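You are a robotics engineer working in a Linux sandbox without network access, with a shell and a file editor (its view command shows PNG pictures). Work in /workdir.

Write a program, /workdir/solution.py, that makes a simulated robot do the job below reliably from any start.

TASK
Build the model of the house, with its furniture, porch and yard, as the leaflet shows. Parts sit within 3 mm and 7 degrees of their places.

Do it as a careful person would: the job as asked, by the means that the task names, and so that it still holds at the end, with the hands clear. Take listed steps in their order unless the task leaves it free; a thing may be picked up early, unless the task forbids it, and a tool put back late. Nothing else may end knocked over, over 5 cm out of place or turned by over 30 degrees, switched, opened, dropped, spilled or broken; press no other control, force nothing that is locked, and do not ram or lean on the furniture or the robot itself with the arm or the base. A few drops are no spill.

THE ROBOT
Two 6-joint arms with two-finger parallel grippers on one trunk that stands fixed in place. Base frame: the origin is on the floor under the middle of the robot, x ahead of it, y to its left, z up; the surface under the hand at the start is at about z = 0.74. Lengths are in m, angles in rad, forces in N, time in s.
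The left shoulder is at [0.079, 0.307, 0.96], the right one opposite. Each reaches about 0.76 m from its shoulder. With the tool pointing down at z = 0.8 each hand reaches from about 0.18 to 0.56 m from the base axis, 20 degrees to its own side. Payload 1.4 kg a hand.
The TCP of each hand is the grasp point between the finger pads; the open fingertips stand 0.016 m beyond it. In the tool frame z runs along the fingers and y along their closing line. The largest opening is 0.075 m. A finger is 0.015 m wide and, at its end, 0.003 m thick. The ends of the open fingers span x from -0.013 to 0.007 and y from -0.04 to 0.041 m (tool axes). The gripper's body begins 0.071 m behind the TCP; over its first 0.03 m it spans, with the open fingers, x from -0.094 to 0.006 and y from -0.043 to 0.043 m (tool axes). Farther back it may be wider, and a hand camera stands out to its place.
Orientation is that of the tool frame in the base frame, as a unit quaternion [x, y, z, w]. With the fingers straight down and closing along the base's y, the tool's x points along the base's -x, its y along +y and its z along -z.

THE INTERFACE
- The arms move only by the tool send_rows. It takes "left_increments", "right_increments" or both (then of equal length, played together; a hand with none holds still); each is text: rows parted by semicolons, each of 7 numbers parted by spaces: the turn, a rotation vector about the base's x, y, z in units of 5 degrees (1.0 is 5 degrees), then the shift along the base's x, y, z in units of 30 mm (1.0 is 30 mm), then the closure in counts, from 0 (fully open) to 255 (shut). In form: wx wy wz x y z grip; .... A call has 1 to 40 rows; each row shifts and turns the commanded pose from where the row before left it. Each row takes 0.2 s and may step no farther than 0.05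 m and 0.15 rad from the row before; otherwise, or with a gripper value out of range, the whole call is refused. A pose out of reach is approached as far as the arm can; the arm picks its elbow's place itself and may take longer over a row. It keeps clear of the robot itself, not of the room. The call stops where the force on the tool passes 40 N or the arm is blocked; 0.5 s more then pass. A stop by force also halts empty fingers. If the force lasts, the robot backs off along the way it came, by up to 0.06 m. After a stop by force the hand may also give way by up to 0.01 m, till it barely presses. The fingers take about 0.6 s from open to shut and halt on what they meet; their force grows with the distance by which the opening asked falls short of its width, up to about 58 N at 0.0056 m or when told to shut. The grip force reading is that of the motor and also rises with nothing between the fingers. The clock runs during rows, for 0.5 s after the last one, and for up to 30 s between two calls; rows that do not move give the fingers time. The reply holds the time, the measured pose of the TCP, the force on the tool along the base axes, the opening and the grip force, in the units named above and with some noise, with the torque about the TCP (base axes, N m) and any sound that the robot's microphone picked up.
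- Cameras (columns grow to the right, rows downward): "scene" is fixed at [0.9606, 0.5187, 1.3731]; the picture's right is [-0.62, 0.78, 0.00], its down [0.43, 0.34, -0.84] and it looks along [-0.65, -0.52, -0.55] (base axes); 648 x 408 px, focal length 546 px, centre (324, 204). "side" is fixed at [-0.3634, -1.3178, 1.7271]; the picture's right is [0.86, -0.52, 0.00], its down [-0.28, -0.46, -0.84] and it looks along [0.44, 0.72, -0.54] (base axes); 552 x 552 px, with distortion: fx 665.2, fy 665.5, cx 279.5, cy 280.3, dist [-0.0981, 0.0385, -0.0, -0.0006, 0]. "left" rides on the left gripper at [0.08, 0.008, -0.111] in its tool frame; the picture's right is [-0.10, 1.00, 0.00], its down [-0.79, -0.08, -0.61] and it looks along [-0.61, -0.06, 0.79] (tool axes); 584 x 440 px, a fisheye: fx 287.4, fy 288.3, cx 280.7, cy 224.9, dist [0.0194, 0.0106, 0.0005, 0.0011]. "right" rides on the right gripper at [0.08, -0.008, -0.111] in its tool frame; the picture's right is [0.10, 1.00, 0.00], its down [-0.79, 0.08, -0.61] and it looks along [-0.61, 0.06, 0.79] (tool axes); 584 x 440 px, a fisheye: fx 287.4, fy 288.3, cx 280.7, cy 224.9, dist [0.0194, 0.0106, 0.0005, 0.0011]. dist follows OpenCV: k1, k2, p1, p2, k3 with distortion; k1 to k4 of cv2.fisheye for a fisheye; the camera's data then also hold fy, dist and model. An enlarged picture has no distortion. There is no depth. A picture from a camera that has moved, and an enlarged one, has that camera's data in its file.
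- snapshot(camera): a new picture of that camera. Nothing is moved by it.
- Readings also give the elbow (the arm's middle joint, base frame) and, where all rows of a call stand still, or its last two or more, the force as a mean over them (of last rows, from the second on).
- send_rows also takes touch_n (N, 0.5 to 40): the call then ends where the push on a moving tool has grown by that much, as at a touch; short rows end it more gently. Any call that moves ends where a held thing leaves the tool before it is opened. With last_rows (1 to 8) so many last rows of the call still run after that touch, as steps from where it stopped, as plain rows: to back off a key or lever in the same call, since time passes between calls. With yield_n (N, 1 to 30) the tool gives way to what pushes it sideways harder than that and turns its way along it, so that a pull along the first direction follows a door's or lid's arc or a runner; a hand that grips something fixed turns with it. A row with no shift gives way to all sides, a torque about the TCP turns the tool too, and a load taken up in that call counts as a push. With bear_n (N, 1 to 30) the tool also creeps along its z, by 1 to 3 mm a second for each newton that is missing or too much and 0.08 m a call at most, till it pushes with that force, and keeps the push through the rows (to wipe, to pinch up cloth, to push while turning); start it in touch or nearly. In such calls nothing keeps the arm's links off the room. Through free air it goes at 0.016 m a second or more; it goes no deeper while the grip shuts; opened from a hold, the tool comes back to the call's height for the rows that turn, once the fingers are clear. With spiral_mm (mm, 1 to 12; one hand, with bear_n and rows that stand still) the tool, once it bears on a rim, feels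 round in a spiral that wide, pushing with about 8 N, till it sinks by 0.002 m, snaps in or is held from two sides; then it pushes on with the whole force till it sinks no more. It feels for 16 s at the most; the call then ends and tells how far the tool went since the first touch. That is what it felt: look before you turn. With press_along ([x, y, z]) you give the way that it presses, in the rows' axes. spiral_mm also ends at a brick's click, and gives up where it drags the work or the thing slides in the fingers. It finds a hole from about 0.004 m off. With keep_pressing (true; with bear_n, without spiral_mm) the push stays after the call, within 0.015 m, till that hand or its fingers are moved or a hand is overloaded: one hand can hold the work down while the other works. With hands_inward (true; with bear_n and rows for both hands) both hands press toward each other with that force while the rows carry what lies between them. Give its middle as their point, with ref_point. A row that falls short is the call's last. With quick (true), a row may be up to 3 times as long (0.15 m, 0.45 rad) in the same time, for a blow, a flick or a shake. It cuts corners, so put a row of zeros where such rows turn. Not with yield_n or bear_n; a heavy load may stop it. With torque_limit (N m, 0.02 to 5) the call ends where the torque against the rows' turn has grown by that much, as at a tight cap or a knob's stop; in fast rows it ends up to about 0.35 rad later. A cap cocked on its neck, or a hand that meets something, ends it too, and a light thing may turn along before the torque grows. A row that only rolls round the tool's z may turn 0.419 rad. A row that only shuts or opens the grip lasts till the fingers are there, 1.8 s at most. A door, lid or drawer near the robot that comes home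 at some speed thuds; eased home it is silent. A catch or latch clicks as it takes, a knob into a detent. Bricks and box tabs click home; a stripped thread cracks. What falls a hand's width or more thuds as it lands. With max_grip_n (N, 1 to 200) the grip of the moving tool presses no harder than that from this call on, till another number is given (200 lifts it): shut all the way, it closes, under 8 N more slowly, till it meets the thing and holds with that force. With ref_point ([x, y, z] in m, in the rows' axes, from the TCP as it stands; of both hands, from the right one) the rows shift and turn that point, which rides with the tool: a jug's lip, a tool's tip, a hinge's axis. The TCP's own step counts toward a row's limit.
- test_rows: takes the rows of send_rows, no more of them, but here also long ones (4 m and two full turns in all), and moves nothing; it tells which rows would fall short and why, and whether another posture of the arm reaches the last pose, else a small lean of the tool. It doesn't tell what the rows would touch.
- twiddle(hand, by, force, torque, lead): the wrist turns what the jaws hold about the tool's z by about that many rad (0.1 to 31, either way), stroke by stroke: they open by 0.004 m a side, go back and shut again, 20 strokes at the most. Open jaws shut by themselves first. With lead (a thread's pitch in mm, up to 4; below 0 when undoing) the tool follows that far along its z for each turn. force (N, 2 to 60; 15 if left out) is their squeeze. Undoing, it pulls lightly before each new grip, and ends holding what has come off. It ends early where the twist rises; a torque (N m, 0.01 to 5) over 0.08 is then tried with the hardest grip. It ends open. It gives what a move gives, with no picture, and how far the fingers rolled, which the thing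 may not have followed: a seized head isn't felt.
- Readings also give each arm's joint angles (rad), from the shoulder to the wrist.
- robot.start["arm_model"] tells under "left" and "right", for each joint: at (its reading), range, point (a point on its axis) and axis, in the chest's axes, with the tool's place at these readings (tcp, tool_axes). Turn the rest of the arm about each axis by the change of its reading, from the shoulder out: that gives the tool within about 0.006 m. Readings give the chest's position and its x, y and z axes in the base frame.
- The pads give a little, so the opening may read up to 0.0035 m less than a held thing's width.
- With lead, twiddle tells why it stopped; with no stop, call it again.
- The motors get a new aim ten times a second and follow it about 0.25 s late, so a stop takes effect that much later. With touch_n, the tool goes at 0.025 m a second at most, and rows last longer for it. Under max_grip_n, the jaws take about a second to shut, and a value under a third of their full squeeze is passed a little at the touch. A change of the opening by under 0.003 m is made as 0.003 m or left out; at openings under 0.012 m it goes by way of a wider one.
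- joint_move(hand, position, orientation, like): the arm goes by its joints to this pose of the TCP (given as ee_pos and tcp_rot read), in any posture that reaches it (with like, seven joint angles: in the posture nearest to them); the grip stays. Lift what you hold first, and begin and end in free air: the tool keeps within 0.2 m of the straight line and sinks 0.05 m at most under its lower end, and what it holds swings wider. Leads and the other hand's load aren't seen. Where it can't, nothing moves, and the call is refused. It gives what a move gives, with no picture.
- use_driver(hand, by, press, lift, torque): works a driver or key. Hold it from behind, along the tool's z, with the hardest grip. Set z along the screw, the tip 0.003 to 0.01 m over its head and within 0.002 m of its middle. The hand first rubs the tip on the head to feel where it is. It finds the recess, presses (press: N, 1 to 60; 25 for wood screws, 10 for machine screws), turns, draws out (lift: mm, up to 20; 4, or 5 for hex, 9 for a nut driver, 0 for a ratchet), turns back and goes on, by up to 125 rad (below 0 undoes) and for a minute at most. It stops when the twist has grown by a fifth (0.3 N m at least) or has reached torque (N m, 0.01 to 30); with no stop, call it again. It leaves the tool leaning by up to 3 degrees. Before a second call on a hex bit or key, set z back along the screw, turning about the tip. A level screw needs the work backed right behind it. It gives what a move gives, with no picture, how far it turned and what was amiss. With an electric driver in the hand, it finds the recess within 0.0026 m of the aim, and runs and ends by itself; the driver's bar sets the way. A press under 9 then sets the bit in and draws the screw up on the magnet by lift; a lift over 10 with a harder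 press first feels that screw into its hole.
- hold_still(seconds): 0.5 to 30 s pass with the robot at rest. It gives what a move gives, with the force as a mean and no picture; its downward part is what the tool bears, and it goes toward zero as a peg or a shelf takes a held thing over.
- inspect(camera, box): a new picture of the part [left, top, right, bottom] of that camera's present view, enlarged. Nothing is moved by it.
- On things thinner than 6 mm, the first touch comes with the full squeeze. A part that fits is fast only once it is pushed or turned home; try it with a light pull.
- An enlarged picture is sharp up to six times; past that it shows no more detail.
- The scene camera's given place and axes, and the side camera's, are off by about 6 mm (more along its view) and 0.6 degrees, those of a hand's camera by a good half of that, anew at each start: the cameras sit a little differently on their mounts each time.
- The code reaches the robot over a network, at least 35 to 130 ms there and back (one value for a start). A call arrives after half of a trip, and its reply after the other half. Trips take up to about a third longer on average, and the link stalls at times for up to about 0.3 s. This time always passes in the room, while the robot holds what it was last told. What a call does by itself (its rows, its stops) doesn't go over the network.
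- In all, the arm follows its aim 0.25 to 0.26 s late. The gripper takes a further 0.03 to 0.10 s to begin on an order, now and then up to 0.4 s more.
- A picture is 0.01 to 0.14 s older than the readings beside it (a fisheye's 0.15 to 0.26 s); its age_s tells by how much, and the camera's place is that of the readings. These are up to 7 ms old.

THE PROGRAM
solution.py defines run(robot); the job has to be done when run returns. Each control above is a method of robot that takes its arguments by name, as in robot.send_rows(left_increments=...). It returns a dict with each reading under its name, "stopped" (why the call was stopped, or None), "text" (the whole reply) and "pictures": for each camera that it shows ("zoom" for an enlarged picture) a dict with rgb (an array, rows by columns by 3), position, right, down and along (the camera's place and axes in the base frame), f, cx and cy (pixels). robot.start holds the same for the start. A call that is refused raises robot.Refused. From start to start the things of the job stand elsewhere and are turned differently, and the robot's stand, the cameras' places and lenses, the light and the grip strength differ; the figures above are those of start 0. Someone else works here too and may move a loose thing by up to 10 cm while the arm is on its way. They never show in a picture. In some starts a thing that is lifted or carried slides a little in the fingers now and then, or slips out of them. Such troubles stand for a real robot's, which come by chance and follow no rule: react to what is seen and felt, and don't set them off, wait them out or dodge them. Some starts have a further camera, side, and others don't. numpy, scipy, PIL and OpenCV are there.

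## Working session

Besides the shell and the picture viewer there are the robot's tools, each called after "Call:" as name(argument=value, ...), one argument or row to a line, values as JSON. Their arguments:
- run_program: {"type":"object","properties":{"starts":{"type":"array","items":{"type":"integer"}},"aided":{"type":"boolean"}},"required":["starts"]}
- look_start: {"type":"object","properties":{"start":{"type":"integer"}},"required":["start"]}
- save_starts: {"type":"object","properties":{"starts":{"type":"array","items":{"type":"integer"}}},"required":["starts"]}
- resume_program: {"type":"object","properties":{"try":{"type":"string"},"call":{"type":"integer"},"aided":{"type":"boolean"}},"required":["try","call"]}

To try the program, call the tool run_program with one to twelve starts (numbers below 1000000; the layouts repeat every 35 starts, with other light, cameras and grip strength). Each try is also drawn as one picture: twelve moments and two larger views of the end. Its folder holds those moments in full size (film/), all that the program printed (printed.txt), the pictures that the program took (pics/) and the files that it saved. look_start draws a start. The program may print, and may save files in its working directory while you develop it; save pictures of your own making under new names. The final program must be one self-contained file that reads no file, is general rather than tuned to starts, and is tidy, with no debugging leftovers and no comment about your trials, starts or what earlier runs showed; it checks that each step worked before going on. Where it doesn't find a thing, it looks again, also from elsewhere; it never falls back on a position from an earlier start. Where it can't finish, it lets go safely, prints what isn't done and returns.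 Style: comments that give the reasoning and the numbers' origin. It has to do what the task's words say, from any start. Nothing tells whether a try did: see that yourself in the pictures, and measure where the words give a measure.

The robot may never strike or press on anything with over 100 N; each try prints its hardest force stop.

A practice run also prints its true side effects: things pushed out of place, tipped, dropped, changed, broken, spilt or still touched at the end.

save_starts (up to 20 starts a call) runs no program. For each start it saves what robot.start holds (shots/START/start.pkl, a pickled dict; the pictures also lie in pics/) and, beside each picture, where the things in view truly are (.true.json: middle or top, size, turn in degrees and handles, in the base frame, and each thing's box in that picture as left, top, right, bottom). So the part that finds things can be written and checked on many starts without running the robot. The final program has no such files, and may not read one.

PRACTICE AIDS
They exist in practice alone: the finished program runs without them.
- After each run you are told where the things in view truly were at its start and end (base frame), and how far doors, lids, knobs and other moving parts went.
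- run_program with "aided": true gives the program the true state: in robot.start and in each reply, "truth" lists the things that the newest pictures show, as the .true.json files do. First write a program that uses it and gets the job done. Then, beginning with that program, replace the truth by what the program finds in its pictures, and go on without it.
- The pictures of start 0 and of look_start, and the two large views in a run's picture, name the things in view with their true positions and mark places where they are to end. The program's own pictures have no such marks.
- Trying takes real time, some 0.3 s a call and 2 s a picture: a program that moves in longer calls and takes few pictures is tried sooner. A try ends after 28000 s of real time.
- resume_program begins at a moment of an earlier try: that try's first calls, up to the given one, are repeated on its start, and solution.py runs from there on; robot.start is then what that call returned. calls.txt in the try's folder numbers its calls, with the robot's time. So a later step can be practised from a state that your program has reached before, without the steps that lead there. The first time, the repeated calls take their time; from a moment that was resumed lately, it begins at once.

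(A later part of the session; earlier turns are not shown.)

```bash
cd /workdir/dev; cat h_build.py z_log.py z_run.py ntools.py ed.py n.py
```

```text
# ----------------------------------------------------------------------------------------------
# Building: one move at a time, each chosen from how things stand now, and each checked.
# ----------------------------------------------------------------------------------------------

GRIP = 35          # N
HOVER = 2.5 * MM   # a part is lined up this far above each gate
ALIGNED = 0.8 * MM  # the holes leave a peg 1 to 1.25 mm on each side
SEATING = 2 * MM   # how far the command goes on below the seat: about 4 N on these soft joints


class Builder(Scene):
    def spots(self, part):
        """Places to set a part down upright: free holders that fit it, and level room that no seat needs."""
        kind, others = part.kind, self.obstacles(part)
        spots = [Seat(kind, T, self.tray) for kinds, T in SLOTS if kind in kinds]
        spots = [spot for spot in spots if gaps(spot.corners + Z * kind.depth, 0, [o for o in others if o is not self.tray]).min() > 3 * MM]
        tops = [(self.base, 130, 100, 0), (self.tray, 175, 450, 0)]
        tops += [(floor, 66, 46, 11) for floor in self.things if floor.shape is FLOOR.shape and floor.parent is self.base]
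        for top, x, y, z in tops if kind.stands else ():
            local = at(RANDOM.uniform(-x, x, 2000), RANDOM.uniform(-y, y, 2000), z, RANDOM.uniform(0, 360, 2000)) @ kind.rests[0]
            local = local[(np.abs(apply(local, kind.shape.corners)[..., :2]) < (x * MM, y * MM)).all((1, 2))][:600]
            skin = apply(top.T @ local, kind.shape.skin(8 * MM))
            holes = [seat for seat in self.seats if seat.parent is top and seat.T[2, 3] < top.T[2, 3] + (z + 1) * MM]
            free = ((gaps(skin + Z * 3 * MM, 0, [top]).min(1) > 2.5 * MM) & (gaps(skin, 0, holes).min(1) > 0)
                    & (gaps(skin, 0, [o for o in others if o not in (top, TOP, self.tray)]).min(1) > 6 * MM))
            spots += [Seat(kind, T, top, (0,)) for T in local[free][:60]]
        # Both hands reach best straight ahead of the robot.
        return sorted(spots, key=lambda spot: length(spot.middle[:2] - (0.36, 0)) + 0.15 * RANDOM.random())

    def retreat(self, arm):
        """Draw the open fingers off what they are round, the way that gets them clearest."""
        start, obstacles = arm.hand.T, self.obstacles() + (arm.other.bodies() if arm.other.load else [])
        along = start[:3, 2]
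        shifts = np.array([unit(-along + aside) * distance for distance in (0.045, 0.03, 0.02)
                           for aside in (0, 0.6 * Z, 0.5 * start[:3, 0], -0.5 * start[:3, 0], 1.5 * start[:3, 0], -1.5 * start[:3, 0])])
        q = arm.joints(shifted(start, shifts[:, None] * np.linspace(0.2, 1, 5)[:, None]))
        room = arm.clearance(q.reshape(-1, 6), arm.opening, obstacles).reshape(len(q), -1)
        worth = 3 * room.min(1) + room[:, -1].clip(None, 0.015) + 0.005 * (unit(shifts) @ -along) + slack(q).min(1).clip(None, 0)
        arm.glide(shifted(start, shifts[worth.argmax()]))

    def release(self, arm):
        arm.load = None
        arm.open(arm.opening + MM + LEAVE_GAP)
        self.retreat(arm)

    def take(self, arm, part, grasp, width):
        """Pick a part up, or take it from the other hand."""
        giver, planned = arm.other if arm.other.load is part else None, part.T
        arm.set_opening(width + TAKE_GAP)
        self.travel(arm, arm.joints(backed(planned @ grasp)))
        # It may have been moved while the arm was on its way, and so may its neighbours.
        views = self.pictures(self.arms if giver else [arm])
        doubt = self.in_hand(part, 1) if giver else spread(2.5, (3, 3, 1.5), planned[:3, 3] - part.middle)
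        if not self.measure(views, 4 * MM, part, doubt, 8) and part is not self.vouched:
            self.doubtful[part] = 1
        self.vouched = None
        if not giver and any(thing.near(part, 0.1) and not thing.parent for thing in self.doubtful):
            raise Trouble(f'things are not as they were round the {part.kind.name}')
        goal = part.T @ grasp
        if np.isinf(rate(arm, goal[None, None], width + TAKE_GAP, self.obstacles(part), 0)):
            raise NoWay(f'the {part.kind.name} needs another grasp')
        arm.glide(backed(goal, STANDOFF - 5 * MM))
        arm.glide(goal)
        for _ in range(2):
            if length(apply(arm.hand.T, Z * Kind.PINCH) - apply(goal, Z * Kind.PINCH)) > 1.2 * MM:
                arm.glide(goal)
        arm.shut(GRIP)
        # The pads give, so the opening reads a little short.
        if not -3.5 * MM < arm.opening - width < 2 * MM:
            part.shunned.append(grasp)
            self.doubtful[part] = 1
            arm.open(max(width + TAKE_GAP, arm.opening + LEAVE_GAP))
            self.retreat(arm)
            raise Trouble(f'the fingers missed the {part.kind.name}')
        arm.load, part.parent, part.local = part, arm.hand, inv(grasp)
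        if giver:
            self.release(giver)
        else:
            arm.glide(shifted(arm.hand.T, Z * (part.kind.depth + 12 * MM)), 0.006)

    @staticmethod
    def in_hand(part, size):
        """How a part may sit in the fingers: the pads fix it but for a slide and a turn between them."""
        return spread(size * np.array([1.5, 6, 1.5]), size * np.array([2.5, 0.7, 2.5]), part.local[:3, 3] - Z * Kind.PINCH)

    def put(self, arm, seat, turn):
        """Lower the held part into a seat, watched by both hands' cameras, and let go."""
        part = arm.load

        def tool(height):
            return seat.above(height) @ turn @ inv(part.local)

        def look(height):
            """Measure the part; how far its corners are from where they should be at this height."""
            views = self.pictures(watchers, np.vstack([part.corners, apply(seat.T, part.shape.corners[part.shape.corners[:, 2] <= 0])]), 0.03)
            if not any(self.measure(views, reach * MM, part, self.in_hand(part, size), starts, [seat.parent])
                       for size, starts, reach in ((0.3, 1, 2), (1, 12, 4), (2.5, 40, 6))[first:]):
                raise Trouble(f'the {part.kind.name} does not show in the {arm.name} hand')
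            return part.corners - apply(seat.above(height) @ turn, part.shape.corners)

        top = seat.gates[0] + OVERHEAD
        self.travel(arm, arm.joints(tool(top)))
        swept = [body for height in (top, 0) for body in arm.bodies(arm.joints(tool(height)), arm.opening + LEAVE_GAP)]
        watchers = [arm] + [arm.other] * bool(self.face([arm.other], seat.middle, [arm.camera.T], seat, swept))
        first = 1
        look(top)
        first = 0
        if np.isinf(rate(arm, np.array([[tool(0), tool(top)]]), arm.opening + LEAVE_GAP, self.obstacles(part), 0)):
            raise NoWay(f'the {part.kind.name} sits askew in the fingers')
        for gate, below in zip(seat.gates, (*seat.gates[1:], None)):
            arm.glide(tool(gate + HOVER))
            for _ in range(4):
                arm.settle(tool(gate + HOVER), tool(gate - 0.01), 0.5 * MM, gate == seat.gates[0])
                if length(look(gate + HOVER)[:, :2]).max() < ALIGNED:
                    break
            depth = gate - 5 * MM if below else 0
            arm.glide(tool(depth - SEATING * (not below)), 0.003)
            if look(depth)[:, 2].max() > 2 * MM:
                arm.glide(tool(top))
                raise Trouble(f'the {part.kind.name} did not go in')
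        self.place(part, part.T)
        self.release(arm)
        views = self.pictures(watchers, part.corners, 0.03)
        shown = self.measure(views, 3 * MM, part, spread(3, 1.5), 6, [seat.parent])
        self.place(part, part.T)
        if not shown or not seat.holds(part):
            self.doubtful[part] = 1

    def advance(self, seat):
        """One move toward filling a seat."""
        held = [arm.load for arm in self.arms if arm.load]
        loose = [part for part in self.parts if part.kind is seat.kind and part in self.things and not any(map(lambda s: self.sitter(s) is part, self.seats))]
        part = min(held or loose, key=lambda part: length(part.middle - seat.middle))
        action, arm, *rest = next_move(self.arms, part, seat, lambda: self.spots(part), self.obstacles(part))
        if action == 'take':
            self.take(arm, part, *rest)
        elif action == 'put':
            self.put(arm, *rest)
        else:
            self.travel(arm, rest[0])
            self.take(rest[1], part, *rest[2:])

    def check_hands(self):
        """After a trouble: is each load still there?"""
        for arm in self.arms:
            if arm.load:
                arm.send([arm.aim], rest=3)
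                if arm.opening < 3 * MM:
                    part, arm.load = arm.load, None
                    part.attach(None)
                    self.lose(part)

    def step(self):
        """Says whether there is more to do."""
        held = [arm.load for arm in self.arms if arm.load]
        if not held:
            if self.doubtful:
                part = max(self.doubtful, key=lambda part: part.shape.radius)
                self.vouched = part if self.confirm(part) else None
                return True
            if self.missing:
                self.seek()
                if self.missing:
                    raise Trouble('not found: ' + ', '.join(part.kind.name for part in self.missing))
        empty = [seat for seat in self.seats if not self.sitter(seat) and (not held or seat.kind is held[0].kind)]
        if empty:
            self.advance(empty[0])
        return bool(empty)

    def build(self):
        self.vouched, troubles = None, 0
        while troubles < 12:
            try:
                self.check_hands() if troubles else None
                if not self.step():
                    break
            except Trouble as trouble:
                troubles += 1
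                print(trouble)
        for arm in self.arms:
            self.park(arm)


# ======================= dev only =======================
import pickle, time, io, traceback
np.set_printoptions(precision=2, suppress=True, linewidth=200)
def d6(d): return (d / six(1, 1)).round(1)
def p6(T): return '(%.1f %.1f %.1f yaw %.1f lean %.1f)' % (*(T[:3, 3] / MM), np.degrees(np.arctan2(T[1, 0], T[0, 0])), np.degrees(angle(T[:3, 2], Z)))
def name_of(b): return getattr(getattr(b, 'kind', None), 'name', 'cam' if b.shape is None else 'body').replace(' ', '_')[:9]
SHARED = {n: v for n, v in globals().items() if isinstance(v, (Kind, Body, Shape))}
SHARED |= {n + '.shape': v.shape for n, v in SHARED.items() if isinstance(v, (Kind, Body))}
SHARED |= {'TRUNK%d' % i: b for i, b in enumerate(TRUNK)} | {'LINK%d' % i: b for i, b in enumerate(LINK_SHAPES)} | {'hand%d' % i: hand_shape(i) for i in range(77)}
SHARED_ID = {id(v): n for n, v in SHARED.items()}
class Packer(pickle.Pickler):
    def persistent_id(self, o):
        if isinstance(o, Recorder): return 'ROBOT'
        if isinstance(o, np.ndarray) and o.ndim == 3 and o.size > 100000: return ('pic', PICS[id(o)][0]) if id(o) in PICS else ('drop', 0)
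        return SHARED_ID.get(id(o))
    def reducer_override(self, o):
        if type(o) in CLASSES.values(): return (object.__new__, (type(o),), {k: v for k, v in o.__dict__.items() if k != 'image'})
        return NotImplemented
class Unpacker(pickle.Unpickler):
    folder, robot = '.', None
    def persistent_load(self, n):
        if n == 'ROBOT': return self.robot
        if isinstance(n, tuple):
            if n[0] != 'pic': return None
            a = cv2.imread('%s/rec/%03d.png' % (self.folder, n[1]))[..., ::-1].copy(); return a
        return SHARED[n]
    def find_class(self, module, name):
        return CLASSES[name] if name in CLASSES else super().find_class(module, name)
CLASSES = {n: v for n, v in globals().items() if isinstance(v, type) and v.__module__ == Body.__module__ and n not in ('Packer', 'Unpacker')}
import sys, types, os
sys.modules['devclasses'] = types.ModuleType('devclasses')
for n, v in CLASSES.items(): v.__module__ = 'devclasses'; setattr(sys.modules['devclasses'], n, v)
PICS = {}
def dump(o, name):
    with open('rec/%s.pkl' % name, 'wb') as f: Packer(f).dump(o)
def load(folder, name, robot=None):
    u = Unpacker(open('%s/rec/%s.pkl' % (folder, name), 'rb')); u.folder, u.robot = folder, robot; return u.load()
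class Recorder:
    def __init__(self, robot):
        os.makedirs('rec', exist_ok=True); self.robot, self.start, self.Refused, self.calls, self.moves, self.t = robot, robot.start, robot.Refused, 0, [], 0
        self.keep(robot.start)
    def keep(self, r):
        self.last = r
        for p in r.get('pictures', {}).values():
            p['rgb'] = np.asarray(p['rgb']); PICS[id(p['rgb'])] = (len(PICS), p['rgb']); cv2.imwrite('rec/%03d.png' % (len(PICS) - 1), p['rgb'][..., ::-1])
    def __getattr__(self, name):
        def call(**k):
            r = getattr(self.robot, name)(**k); self.calls += 1; self.keep(r)
            self.moves.append((name, k, {a: b for a, b in r.items() if a != 'pictures'}))
            extra = [l for l in r['text'].split('\n') if any(w in l.lower() for w in ('sound', 'hear', 'thud', 'click'))]
            if r['stopped'] or extra: both('  !! call', self.calls, r['stopped'], extra)
            return r
        return call
def wrap(owner, name):
    def deco(f):
        old = owner[name] if isinstance(owner, dict) else getattr(owner, name)
        new = lambda *a, **k: f(old, *a, **k)
        owner.__setitem__(name, new) if isinstance(owner, dict) else setattr(owner, name, new)
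    return deco
LAST = {}
SHORT = print
LOG = None
def print(*a, **k):
    if LOG: SHORT(*a, file=LOG, flush=True)
    else: SHORT(*a)
def both(*a): SHORT(*a); LOG and print(*a)
@wrap(globals(), 'fit')
def _(old, pairs, others, priors, reach):
    pairs = list(pairs); bodies = dict.fromkeys(b for v, b in pairs); m, c = old(pairs, others, priors, reach)
    LAST.update(m=m, c=c, d={b: difference(b.local, T) for b, (T, _) in priors.items()}, s={b: support(m, b) for b in bodies}, k={b: sum(x.count for x in m if x.body is b) for b in bodies}); return m, c
def calls(self): return getattr(self.robot, 'calls', 0)
@wrap(Scene, 'measure')
def _(old, self, views, reach, subject=None, *a):
    n = [PICS.get(id(v.rgb), (-1,))[0] for v in views]; t = time.time(); before = set(self.doubtful)
    LAST['n'] = LAST.get('n', 0) + 1
    if LOG: dump((self, (views, reach, subject, *a)), 'm%03d' % LAST['n'])
    ok = old(self, views, reach, subject, *a)
    print('  m%d c%d p%s %s %.1fs' % (LAST['n'], calls(self), n, 'ok' if ok else 'FAILED', time.time() - t), *('%s %.2f/%d' % (name_of(b), s, LAST['k'][b]) for b, s in LAST['s'].items() if b is subject or (b is self.base and s) or (LAST['k'][b] > 60 and s < .48)),
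          '|', *('%s%s' % (name_of(b), d6(d)) for b, d in LAST['d'].items() if b is subject or b.shape is None), *(['DOUBT'] + [name_of(b) for b in set(self.doubtful) - before] if set(self.doubtful) - before else []))
    return ok
@wrap(Scene, 'search_base')
def _(old, self, view, seeds=None):
    s, T = old(self, view, seeds); print('  base search %.2f' % s, p6(T)); return s, T
@wrap(Scene, 'measure_fingers')
def _(old, self, arm):
    before = arm.hand.local; old(self, arm); print('  fingers', arm.name, np.array(list(LAST['s'].values())), d6(difference(inv(arm.hand.local), inv(before))))
@wrap(Scene, 'find_tray')
def _(old, self, views):
    old(self, views); print('  tray', p6(self.tray.T))
@wrap(Scene, 'find_missing')
def _(old, self, *a):
    if LOG: LAST['f'] = LAST.get('f', 0) + 1; dump((self, a), 'find%d' % LAST['f'])
    print(' find_missing', LAST.get('f'), *map(name_of, self.missing)); old(self, *a); print(' still missing', *map(name_of, self.missing))
@wrap(Search, 'find')
def _(old, self, kind, rests, places):
    t = time.time(); s, T = old(self, kind, rests, places); print('  find', kind.name, len(rests), len(places), '%.2f' % s, p6(T), '%.1fs' % (time.time() - t)); return s, T
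@wrap(Search, 'near')
def _(old, self, shape, T0):
    t = time.time(); s, T = old(self, shape, T0); print('  near %.2f' % s, p6(T), d6(difference(T, T0)), '%.1fs' % (time.time() - t)); return s, T
@wrap(Scene, 'confirm')
def _(old, self, part):
    print(' confirm', name_of(part), p6(part.T)); LAST['confirms'] = LAST.get('confirms', 0) + 1; return old(self, part)
def err(arm, goal): return d6(difference(arm.hand.T @ pose(p=Z * .009), goal @ pose(p=Z * .009)))
@wrap(Arm, 'glide')
def _(old, self, goal, *a):
    d = length(goal[:3, 3] - self.hand.T[:3, 3]) / MM; old(self, goal, *a); print('   glide c%d %.0f' % (calls(self), d), err(self, goal), 'lead', (self.aim - self.q) * 1e3, 'F', np.round(self.robot.last[self.name + '_ft_force']))
@wrap(Arm, 'settle')
def _(old, self, goal, *a):
    n = calls(self); old(self, goal, *a); print('   settle %d' % (calls(self) - n), err(self, goal))
@wrap(Arm, 'send')
def _(old, self, aims, *a, **k):
    old(self, aims, *a, **k); LAST.setdefault('sends', []).append((self.name, np.array(aims), self.q, self.trend, bool(self.load), calls(self)))
@wrap(Arm, 'shut')
def _(old, self, force):
    T = self.hand.T; old(self, force); print('   shut %.1f' % (self.opening / MM), self.robot.last[self.name + '_grip_force'], err(self, T))
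@wrap(Scene, 'travel')
def _(old, self, arm, goal):
    n, t = calls(self), time.time(); old(self, arm, goal); print('   travel', arm.name, calls(self) - n, '%.1fs' % (time.time() - t), err(arm, arm.tool(goal)))
@wrap(Builder, 'take')
def _(old, self, arm, part, grasp, width):
    print(' TAKE c%d' % calls(self), arm.name, name_of(part), p6(part.T), 'width %.1f lean %.0f' % (width / MM, angle((part.T @ grasp)[:3, 2], -Z) / DEG), (apply(grasp, Z * .009) / MM).round()); old(self, arm, part, grasp, width)
@wrap(Builder, 'put')
def _(old, self, arm, seat, turn):
    part = arm.load; print(' PUT c%d' % calls(self), arm.name, name_of(part), 'seat' if seat in self.seats else 'SPOT', p6(seat.T), 'lean %.0f' % (angle((seat.T @ turn @ inv(part.local))[:3, 2], -Z) / DEG)); LAST['seat'] = seat, turn, part
    try: old(self, arm, seat, turn)
    finally: LAST['seat'] = None
    print('  result', d6(difference(inv(seat.T) @ part.T, turn)), 'misfit %.1f %.1f' % tuple(np.divide(seat.misfit(part), (MM, DEG))))
@wrap(Scene, 'measure')
def _(old, self, *a):
    ok = old(self, *a)
    if LAST.get('seat'): seat, turn, part = LAST['seat']; print('     rel', d6(difference(inv(seat.T) @ part.T, turn)))
    return ok
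@wrap(Builder, 'step')
def _(old, self):
    if LOG: dump(self, 's%04d' % calls(self))
    print('STEP c%d t%.0f' % (calls(self), time.time() - LAST.get('t0', 0)))
    if LAST.get('until') and LAST['until'](self): return False
    try: return old(self)
    except Trouble as e: both('TROUBLE c%d' % calls(self), e); raise
RESUME = None
def run(robot):
    global LOG
    robot = Recorder(robot); LAST['t0'] = time.time(); LOG = open('log.txt', 'w')
    LAST['until'] = lambda b: b.sitter(b.seats[3])
    try:
        if RESUME:
            b = load(RESUME[0], 's%04d' % RESUME[1], robot); robot.calls = RESUME[1]
        else:
            b = Builder(robot); b.survey()
        b.build()
        both('seated', sum(bool(b.sitter(s)) for s in b.seats), 'worst', np.max([np.divide(s.misfit(b.sitter(s)), (MM, DEG)) for s in b.seats if b.sitter(s)] + [(0, 0)], 0).round(1), 'confirms', LAST.get('confirms', 0))
    except Exception: both(traceback.format_exc())
    pickle.dump((robot.moves, LAST.get('sends')), open('rec/moves.pkl', 'wb')); both('time %.0f calls %d' % (time.time() - LAST['t0'], robot.calls))
import pickle,json,glob,sys,time
np.set_printoptions(precision=3,suppress=True,linewidth=170)
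def draw(view,bodies,others=None,scale=2,crop=None,col=(255,0,255),sp=3,gain=1):
    im=cv2.resize(view.rgb,None,fx=scale,fy=scale,interpolation=cv2.INTER_CUBIC if scale>=1 else cv2.INTER_AREA)
    if gain!=1: im=(255*(im/255.)**(1/gain)).astype(np.uint8)
    for b in bodies:
        P,_=view.edges_of(b,bodies if others is None else others,sp)
        if len(P):
            for u in (view.project(apply(b.T,P))+.5)*scale-.5: cv2.circle(im,tuple(np.round(u*16).astype(int)),11,col,-1,cv2.LINE_AA,4)
    if crop is not None: im=im[max(0,int(crop[1]*scale)):int(crop[3]*scale),max(0,int(crop[0]*scale)):int(crop[2]*scale)]
    return im
def show(ims,cols=3,name='a'):
    h=max(i.shape[0] for i in ims); w=max(i.shape[1] for i in ims); rows=-(-len(ims)//cols)
    o=np.zeros((h*rows,w*min(cols,len(ims)),3),np.uint8)
    for k,i in enumerate(ims): o[k//cols*h:k//cols*h+i.shape[0],k%cols*w:k%cols*w+i.shape[1]]=i
    cv2.imwrite(f'/workdir/v/{name}.png',o[...,::-1])
def label(im,t):
    im=np.ascontiguousarray(im); cv2.putText(im,str(t),(3,14),0,.45,(0,0,0),3); cv2.putText(im,str(t),(3,14),0,.45,(255,255,0),1); return im
def d6(d): return (d/six(1,1)).round(2)
def p6(T): return '(%.1f %.1f %.1f yaw %.1f lean %.1f)'%(*(T[:3,3]/MM),np.degrees(np.arctan2(T[1,0],T[0,0])),np.degrees(angle(T[:3,2],Z)))
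def truth(s):
    D={}
    for f in glob.glob(f'/workdir/shots/{s%35}/pics/*.true.json'):
        for t in json.load(open(f))['things']: D[(t['name'],tuple(t['centre']))]=t
    return list(D.values())
def start(s): return pickle.load(open(f'/workdir/shots/{s}/start.pkl','rb'))
def ortho(view,T,ur,vr,S=6,grid=10,gain=1.0):
    u=np.arange(ur[0],ur[1],1/S); v=np.arange(vr[1],vr[0],-1/S); U,V=np.meshgrid(u,v)
    px=view.project(apply(T,np.stack([U,V,0*U],-1)*MM)).astype(np.float32)
    im=cv2.remap(view.rgb,px,None,cv2.INTER_CUBIC); im=(255*(im/255.)**(1/gain)).astype(np.uint8); o=im.copy()
    for a in range(-600,600,grid):
        if ur[0]<=a<ur[1]: x=int(round((a-ur[0])*S)); cv2.line(o,(x,0),(x,o.shape[0]),(0,255,255),1); cv2.putText(im,str(a),(x+2,12),0,.4,(255,255,0),1); cv2.putText(o,str(a),(x+2,12),0,.4,(255,255,0),1)
        if vr[0]<a<=vr[1]: y=int(round((vr[1]-a)*S)); cv2.line(o,(0,y),(o.shape[1],y),(0,255,255),1); cv2.putText(im,str(a),(2,y-2),0,.4,(255,255,0),1); cv2.putText(o,str(a),(2,y-2),0,.4,(255,255,0),1)
    return cv2.addWeighted(im,.7,o,.3,0)
def frame(u,v,o=(0,0,0)): return pose(np.c_[u,v,np.cross(u,v)],np.array(o)*MM)
KINDS=list(dict.fromkeys(s[0] for s in STEPS))
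def use(f): exec(compile(open('/workdir/dev/'+f).read().rsplit("\nif __name__",1)[0],f,'exec'),globals())
def faces(matches,shape,blur=.7*MM,minw=8):
    """least squares outward shift of each plane of shape"""
    n=len(shape.planes); H=np.eye(n)/(2*MM)**2; g=np.zeros(n); W=np.zeros(n)
    for m in matches:
        if m.body.shape is not shape: continue
        r,w,world,normal=m.terms(blur); on=np.abs(m.points@shape.planes[:,:3].T+shape.planes[:,3])<.02*MM
        own=np.maximum.reduceat(m.points@shape.planes[:,:3].T+shape.planes[:,3],shape.first,axis=1)<.02*MM
        on&=np.repeat(own,np.diff(np.r_[shape.first,n]),axis=1)
        J=on*(normal@m.body.T[:3,:3]@shape.planes[:,:3].T); ww=4*w*min(1,60/m.count)
        H+=J.T@(J*ww[:,None]); g+=J.T@(r*ww); W+=(on*w[:,None]).sum(0)
    d=-np.linalg.solve(H,g); sd=np.sqrt(np.diag(np.linalg.inv(H)))
    for k,f in enumerate(shape.first):
        out=[]
        for i in range(f,f+len(shape.solids[k].planes)):
            p=shape.planes[i]; a=np.abs(p[:3]).argmax()
            if W[i]>minw and sd[i]<.5*MM: out.append(('%s%s %.1f>%.1f'%('+' if p[a]>0 else '-','xyz'[a],-p[3]*p[a]/MM,(-p[3]+d[i])*p[a]/MM)) if abs(p[a])>.999 else '%s%+.1f'%(p[:3].round(1),d[i]/MM))
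        print('   solid',k,*sorted(out,key=lambda s:s[1::-1]),sep='  ')
def sub(f,a,b,n=1):
    s=open(f).read(); assert s.count(a)>=1,(f,a); assert n==0 or s.count(a)==1,(f,a,s.count(a)); open(f,'w').write(s.replace(a,b))
def between(f,a,b,new):
    s=open(f).read(); i=s.index(a); j=s.index(b,i+1) if b else len(s); open(f,'w').write(s[:i]+new+s[j:])
import os
for f in ['a_geom','b_parts','c_arm','d_fit','e_find','f_plan','g_eyes','h_build','z_log','ntools']:
    if os.path.exists('/workdir/dev/'+f+'.py'): exec(compile(open('/workdir/dev/'+f+'.py').read(),f+'.py','exec'))
```

View /workdir/start0/pics/000_scene.png

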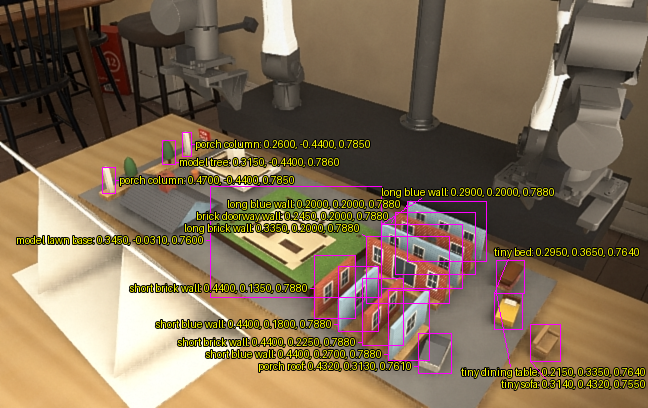

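```bash
cd /workdir; ls runs runs/015_start0 ; cut -c1-230 runs/015_start0/log.txt | sed -n '60,175p'; nproc; free -g | head -2
```

```text
runs:
003_start9
004_start0
005_start0
006_start1
007_start1
008_start1
009_start1
010_start1
011_start1
012_start1
012_start19
012_start2
013_start1
014_start37
014_start41
014_start45
014_start54
015_start0
016_start0
017_start0
018_start0
019_start0

runs/015_start0:
calls.txt
film
film.png
log.txt
pics
printed.txt
rec
solution.py
  find porch roof 1 700 0.57 (425.0 299.3 748.6 yaw 10.8 lean 0.1) 2.1s
  find table 1 700 0.51 (207.8 319.8 756.7 yaw 90.1 lean 2.4) 2.1s
  find bed 1 700 0.55 (287.9 350.7 756.8 yaw 99.9 lean 0.5) 2.4s
  find sofa 1 700 0.50 (305.8 418.3 747.2 yaw 177.1 lean 0.6) 2.3s
  find chimney pot 1 700 0.44 (316.4 -358.1 756.7 yaw 21.1 lean 0.1) 1.8s
  find chimney pot 2 700 0.29 (316.3 -358.5 775.8 yaw 153.4 lean 177.5) 2.0s
  find chimney pot 1 2300 0.14 (224.1 310.7 757.2 yaw -17.0 lean 11.2) 1.1s
  find chimney pot 2 2300 0.15 (338.0 122.3 759.4 yaw 66.7 lean 72.8) 1.9s
 confirm chimney_p (316.4 -358.1 756.7 yaw 21.1 lean 0.1)
   travel right 1 12.8s [ 0.1  0.  -0.1  1.7  0.2  3.3]
  m21 c63 p[28] ok 0.2s | cam[ 0.  -0.1 -0.1 -0.9  0.4  0.6]
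   travel left 1 3.4s [ 0.3  0.2  0.5 -0.5  2.1  2.1]
  m22 c65 p[29] ok 0.3s | cam[ 0.  -0.1  0.1  0.4  0.2  0.4]
  near 0.57 (316.0 -358.2 756.8 yaw -35.4 lean 1.2) [  0.1  -1.2 -56.5  -0.4  -0.1   0.1] 0.2s
 still missing
STEP c65 t171
 TAKE c65 left sofa (305.8 418.3 747.2 yaw 177.1 lean 0.6) width 49.6 lean 1 [ 0.  1. 10.]
   travel left 3 6.0s [-0.4  0.2 -0.  -1.4 -1.2 -1. ]
  m23 c69 p[30] ok 0.4s sofa 0.71/109 | cam[ 0.1 -0.1  0.1 -1.3 -1.1  1.5] sofa[-1.4  1.7 -0.7 -1.  -1.4 -1.1]
   glide c70 7 [ 0.3  0.  -0.   1.  -0.3  0.3] lead [ 1.57  8.89 -9.35  9.75 -6.06 -1.27] F [ 0. -0.  0.]
   glide c71 35 [-0.1  0.3 -0.   0.3  0.2  0.4] lead [  2.06   5.91   6.97 -13.13  -6.1   -0.96] F [ 1. -1.  0.]
   shut 49.8 33.6 [-0.1 -0.2 -0.  -0.4 -0.6 -1.1]
   glide c73 19 [-0.1 -0.2 -0.   1.   0.   1.2] lead [ 5.18 -2.1  -4.73  4.82 -1.41  7.39] F [ 0.  1. -1.]
STEP c73 t186
 PUT c73 left sofa seat (381.8 -20.0 771.0 yaw -93.5 lean 0.0) lean 0
   travel left 4 16.4s [-0.  -0.1  0.  -1.  -0.5  0. ]
   travel right 3 12.2s [-0.  -0.1  0.1  0.9 -0.7 -0.2]
  m24 c82 p[31, 32] ok 1.2s lawn_base 0.83/960 sofa 0.71/716 | cam[ 0.2  0.1  0.1  0.5 -0.1 -1.2] cam[ 0.4 -0.1  0.2 -1.8 -0.4  1.2] sofa[-2.5  0.9 -0.8  0.6  0.7 -3.1]
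     rel [-0.9  2.8  0.7 -0.5 -1.4 24.9]
TROUBLE c82 the sofa sits askew in the fingers
the sofa sits askew in the fingers
STEP c83 t220
 PUT c83 left sofa SPOT (389.1 51.9 778.5 yaw 168.4 lean 0.0) lean 3
   travel left 2 7.0s [-0.3 -0.4 -0.   0.6 -0.3  1.2]
   travel right 2 6.1s [-0.2  0.7 -0.2 -0.5 -0.4 -2.2]
  m25 c89 p[33, 34] ok 1.1s lawn_base 0.84/533 sofa 0.76/637 | cam[ 0.3 -0.1  0.1  0.3  0.   0.1] cam[ 0.3  0.   0.2  0.8 -0.3 -0.9] sofa[ 0.4 -1.5  0.2 -0.4 -0.3  0.3]
     rel [ 1.5  0.1 -0.  -1.  -0.4 16.8]
   glide c90 14 [-0.5 -0.3  0.   2.6 -3.5  1.5] lead [  5.51  17.37 -14.2    1.01   8.51   4.87] F [-1.  1.  0.]
   settle 5 [-0.2 -0.  -0.1 -0.5 -0.8 -0.2]
  m26 c97 p[35, 36] ok 0.3s lawn_base 0.85/488 sofa 0.75/645 | cam[0.1 0.  0.1 0.3 0.  0. ] cam[ 0.   0.  -0.   0.1 -0.2  0.3] sofa[-0.1  0.2  0.   0.3 -0.  -0.4]
     rel [-0.1  0.1 -0.   0.1  0.7  2.7]
   glide c98 5 [ 0.1 -0.1 -0.  -0.2 -0.2  2.8] lead [ -1.97  18.35 -10.35  -3.78  -4.56  -7.5 ] F [-0. -0.  1.]
  m27 c100 p[37, 38] ok 0.2s lawn_base 0.85/469 sofa 0.75/643 | cam[ 0.2  0.1 -0.  -0.3 -0.2 -0.1] cam[-0.   0.  -0.   0.   0.   0.3] sofa[ 0.2  0.2 -0.   0.1 -0.1 -0.2]
     rel [-0.5 -0.2  0.   0.8  0.2  0.8]
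   glide c102 45 [ 0.1 -0.5 -0.4  2.4 -0.8 -0.7] lead [  0.03   1.9  -14.95  11.48   0.4    0.76] F [-0.  0. -1.]
  m28 c104 p[39, 40] ok 0.7s lawn_base 0.85/593 sofa 0.77/642 | cam[ 0.2 -0.1  0.  -0.4 -0.3 -0.2] cam[ 0.   0.   0.   0.3 -0.1  0.1] sofa[-2.8  0.4 -0.5  0.2 -0.2 -0.1]
     rel [ 2.3  0.  -0.5  0.5  0.2  0.6]
  result [ 2.3  0.  -0.5  0.5  0.2  0.6] misfit 0.8 2.3
STEP c104 t263
 TAKE c104 left sofa (388.9 51.9 779.0 yaw 167.8 lean 2.3) width 49.6 lean 2 [ 0.  1. 10.]
   travel left 1 0.9s [ 0.1  0.5  0.1 -1.2 -0.2 -1.1]
  m29 c106 p[41] ok 0.4s lawn_base 0.80/171 sofa 0.73/109 | cam[-0.   0.1 -0.2  0.4  0.  -0.6] sofa[-1.3  0.7 -0.2 -0.4 -0.6 -0.3]
   glide c107 4 [-0.4 -0.1  0.5 -0.6  0.   0.9] lead [ -0.08   3.44 -10.36  -0.56  -3.13  -8.54] F [ 0. -1.  0.]
   glide c108 36 [-0.1 -0.3 -0.2  1.5  0.5 -0.3] lead [  2.79  15.62 -14.89   7.78   4.55  -3.31] F [-1.  1.  1.]
   glide c109 2 [ 0.1  0.2 -0.2 -0.5  0.  -0. ] lead [  2.47  13.3  -19.9   13.11  -4.16   6.77] F [-0.  2.  0.]
   shut 49.5 34.6 [ 0.   0.2  0.3 -0.3 -0.8  1.4]
   glide c111 19 [-0.  -0.  -0.2  0.6 -0.3 -2.9] lead [ -1.22  -5.29 -13.07  11.81  -2.58  -3.8 ] F [ 1. -0. -2.]
STEP c112 t273
 PUT c112 left sofa seat (381.6 -19.4 771.0 yaw -93.3 lean 0.0) lean 0
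   travel left 2 6.4s [ 0.4  0.4  0.2 -1.   0.8 -1.3]
   travel right 1 3.8s [ 0.1  0.3  0.3 -2.7 -0.7 -0.5]
  m30 c117 p[42, 43] ok 1.1s lawn_base 0.83/975 sofa 0.72/719 | cam[ 0.1  0.   0.1 -0.4  0.3 -0.6] cam[ 0.1  0.1  0.  -0.2  0.7  0.6] sofa[-1.3  2.1 -0.1  0.8  0.5  0.6]
     rel [-2.5  1.7  0.4 -2.3 -1.9 21.4]
   glide c118 12 [ 0.  -0.3 -0.1  1.2  0.6  0.7] lead [ 3.35 -1.2  -8.39 -0.21 -0.3  -3.88] F [ 6. -6. -2.]
   settle 5 [-0.1  0.3 -0.2 -1.  -1.7 -0.3]
  m31 c125 p[44, 45] ok 0.2s lawn_base 0.84/831 sofa 0.72/951 | cam[ 0.1  0.   0.2  1.   0.8 -0.2] cam[-0.  -0.   0.  -0.2 -0.2  0.2] sofa[ 0.2  1.   0.4  0.2 -0.1  0. ]
     rel [-1.4 -0.3 -0.4  0.5 -0.2  9.5]
   glide c126 11 [-0.3  0.  -0.   0.6  0.4  5. ] lead [  2.5    4.4   -2.72 -10.96   8.77   3.6 ] F [-0.  1. -0.]
  m32 c128 p[46, 47] ok 0.3s lawn_base 0.84/832 sofa 0.68/764 | cam[-0.1  0.1  0.   0.1  0.1  0.3] cam[-0.   0.  -0.1 -0.2 -0.2  0.2] sofa[ 0.4  0.4  0.6 -0.3 -0.1 -0.5]
     rel [-0.5 -0.8 -0.7 -0.2  0.7  3.7]
   glide c129 20 [ 0.1 -0.2 -0.1  1.1 -0.5 -3.4] lead [  2.34  -3.45 -10.43   8.73   5.68   5.44] F [ 0.  1. -0.]
TROUBLE c129 the sofa did not go in
the sofa did not go in
STEP c130 t310
 PUT c130 left sofa seat (381.8 -19.3 771.0 yaw -93.3 lean 0.0) lean 4
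   travel left 1 1.4s [ 0.2  0.5  0.4 -1.1  1.7  0.1]
   travel right 1 1.2s [ 0.  -0.5  0.   1.6  0.3  1.4]
  m33 c134 p[48, 49] ok 1.2s lawn_base 0.83/974 sofa 0.71/720 | cam[ 0.1  0.   0.  -0.3 -0.3 -0.5] cam[-0.   0.1  0.1 -0.3  0.4 -0.1] sofa[-0.5 -1.3 -0.5  0.1  0.1  0.7]
     rel [ 0.7  0.9  0.8 -0.8 -2.4 22.4]
   glide c135 13 [-0.  -0.8 -0.3  1.6 -2.6  2.3] lead [ -3.91   9.68  -4.59  -8.13 -10.33  -8.21] F [-1.  1. -0.]
   settle 5 [-0.2 -0.3 -0.1  1.  -0.5  0.6]
  m34 c142 p[50, 51] ok 0.3s lawn_base 0.84/828 sofa 0.71/948 | cam[ 0.  -0.   0.1  0.5  0.4  0.2] cam[ 0.  -0.   0.1 -0.   0.1  0. ] sofa[ 0.2  1.1  0.   0.2 -0.  -0.1]
     rel [-0.7 -0.4 -0.1 -0.   1.4 11. ]
   settle 5 [ 0.  -0.1  0.1 -0.6  0.3 -0.4]
  m35 c149 p[52, 53] ok 0.3s lawn_base 0.84/814 sofa 0.71/947 | cam[-0.   0.   0.   0.3  0.   0.1] cam[ 0.   0.   0.  -0.1 -0.   0. ] sofa[ 0.2 -0.1  0.1  0.  -0.  -0.1]
     rel [ 0.1 -0.1  0.1 -0.4 -0.5  9.7]
   glide c150 12 [-0.1 -0.2 -0.2  0.3  0.3  2.5] lead [-0.01 15.25 -9.28 -4.07 -0.93 -5.94] F [-1.  1.  2.]
  m36 c152 p[54, 55] ok 0.2s lawn_base 0.84/753 sofa 0.70/759 | cam[ 0.   0.1 -0.1 -0.3 -0.1 -0.1] cam[-0.   0.   0.   0.   0.   0.1] sofa[ 0.2  0.2  0.2  0.1 -0.1 -0. ]
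     rel [-0.1 -0.2 -0.5  0.  -0.3  0.3]
   glide c154 45 [-0.2 -0.2  0.1  0.4 -0.5  0.2] lead [  0.65  -0.27 -16.89  11.71   0.78   0.92] F [-1. -0.  0.]
  m37 c156 p[56, 57] ok 0.8s lawn_base 0.83/809 sofa 0.77/866 | cam[ 0.1  0.1 -0.   0.1  0.4 -0.3] cam[0.  0.  0.  0.1 0.  0.1] sofa[ 0.5 -0.   0.5 -0.1  0.3 -0.1]
     rel [ 0.3 -0.2  0.1 -0.1  0.   0.3]
  result [ 0.3 -0.2  0.1 -0.1  0.   0.3] misfit 0.3 0.4
STEP c156 t350
 TAKE c156 left table (207.8 319.8 756.7 yaw 90.1 lean 2.4) width 25.6 lean 12 [ 0. -0. 18.]
   travel left 4 8.7s [ 0.2  0.6  0.2 -0.6  1.1 -1.1]
  m38 c161 p[58] ok 0.4s lawn_base 0.77/184 table 0.69/47 | cam[-0.  -0.1  0.  -0.6  0.5 -0. ] table[ 1.1 -5.9 -0.   2.  -0.1 -3.4]
TROUBLE c161 the table needs another grasp
the table needs another grasp
STEP c161 t361
TROUBLE c161 no grasp brings the table to its place
no grasp brings the table to its place
STEP c161 t365
TROUBLE c161 no grasp brings the table to its place
no grasp brings the table to its place
STEP c161 t367
TROUBLE c161 no grasp brings the table to its place
no grasp brings the table to its place
STEP c161 t372
TROUBLE c161 no grasp brings the table to its place
no grasp brings the table to its place
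STEP c161 t376
TROUBLE c161 no grasp brings the table to its place
no grasp brings the table to its place
STEP c161 t380
TROUBLE c161 no grasp brings the table to its place
2
               total        used        free      shared  buff/cache   available
Mem:               3           0           3           0           0           3
```

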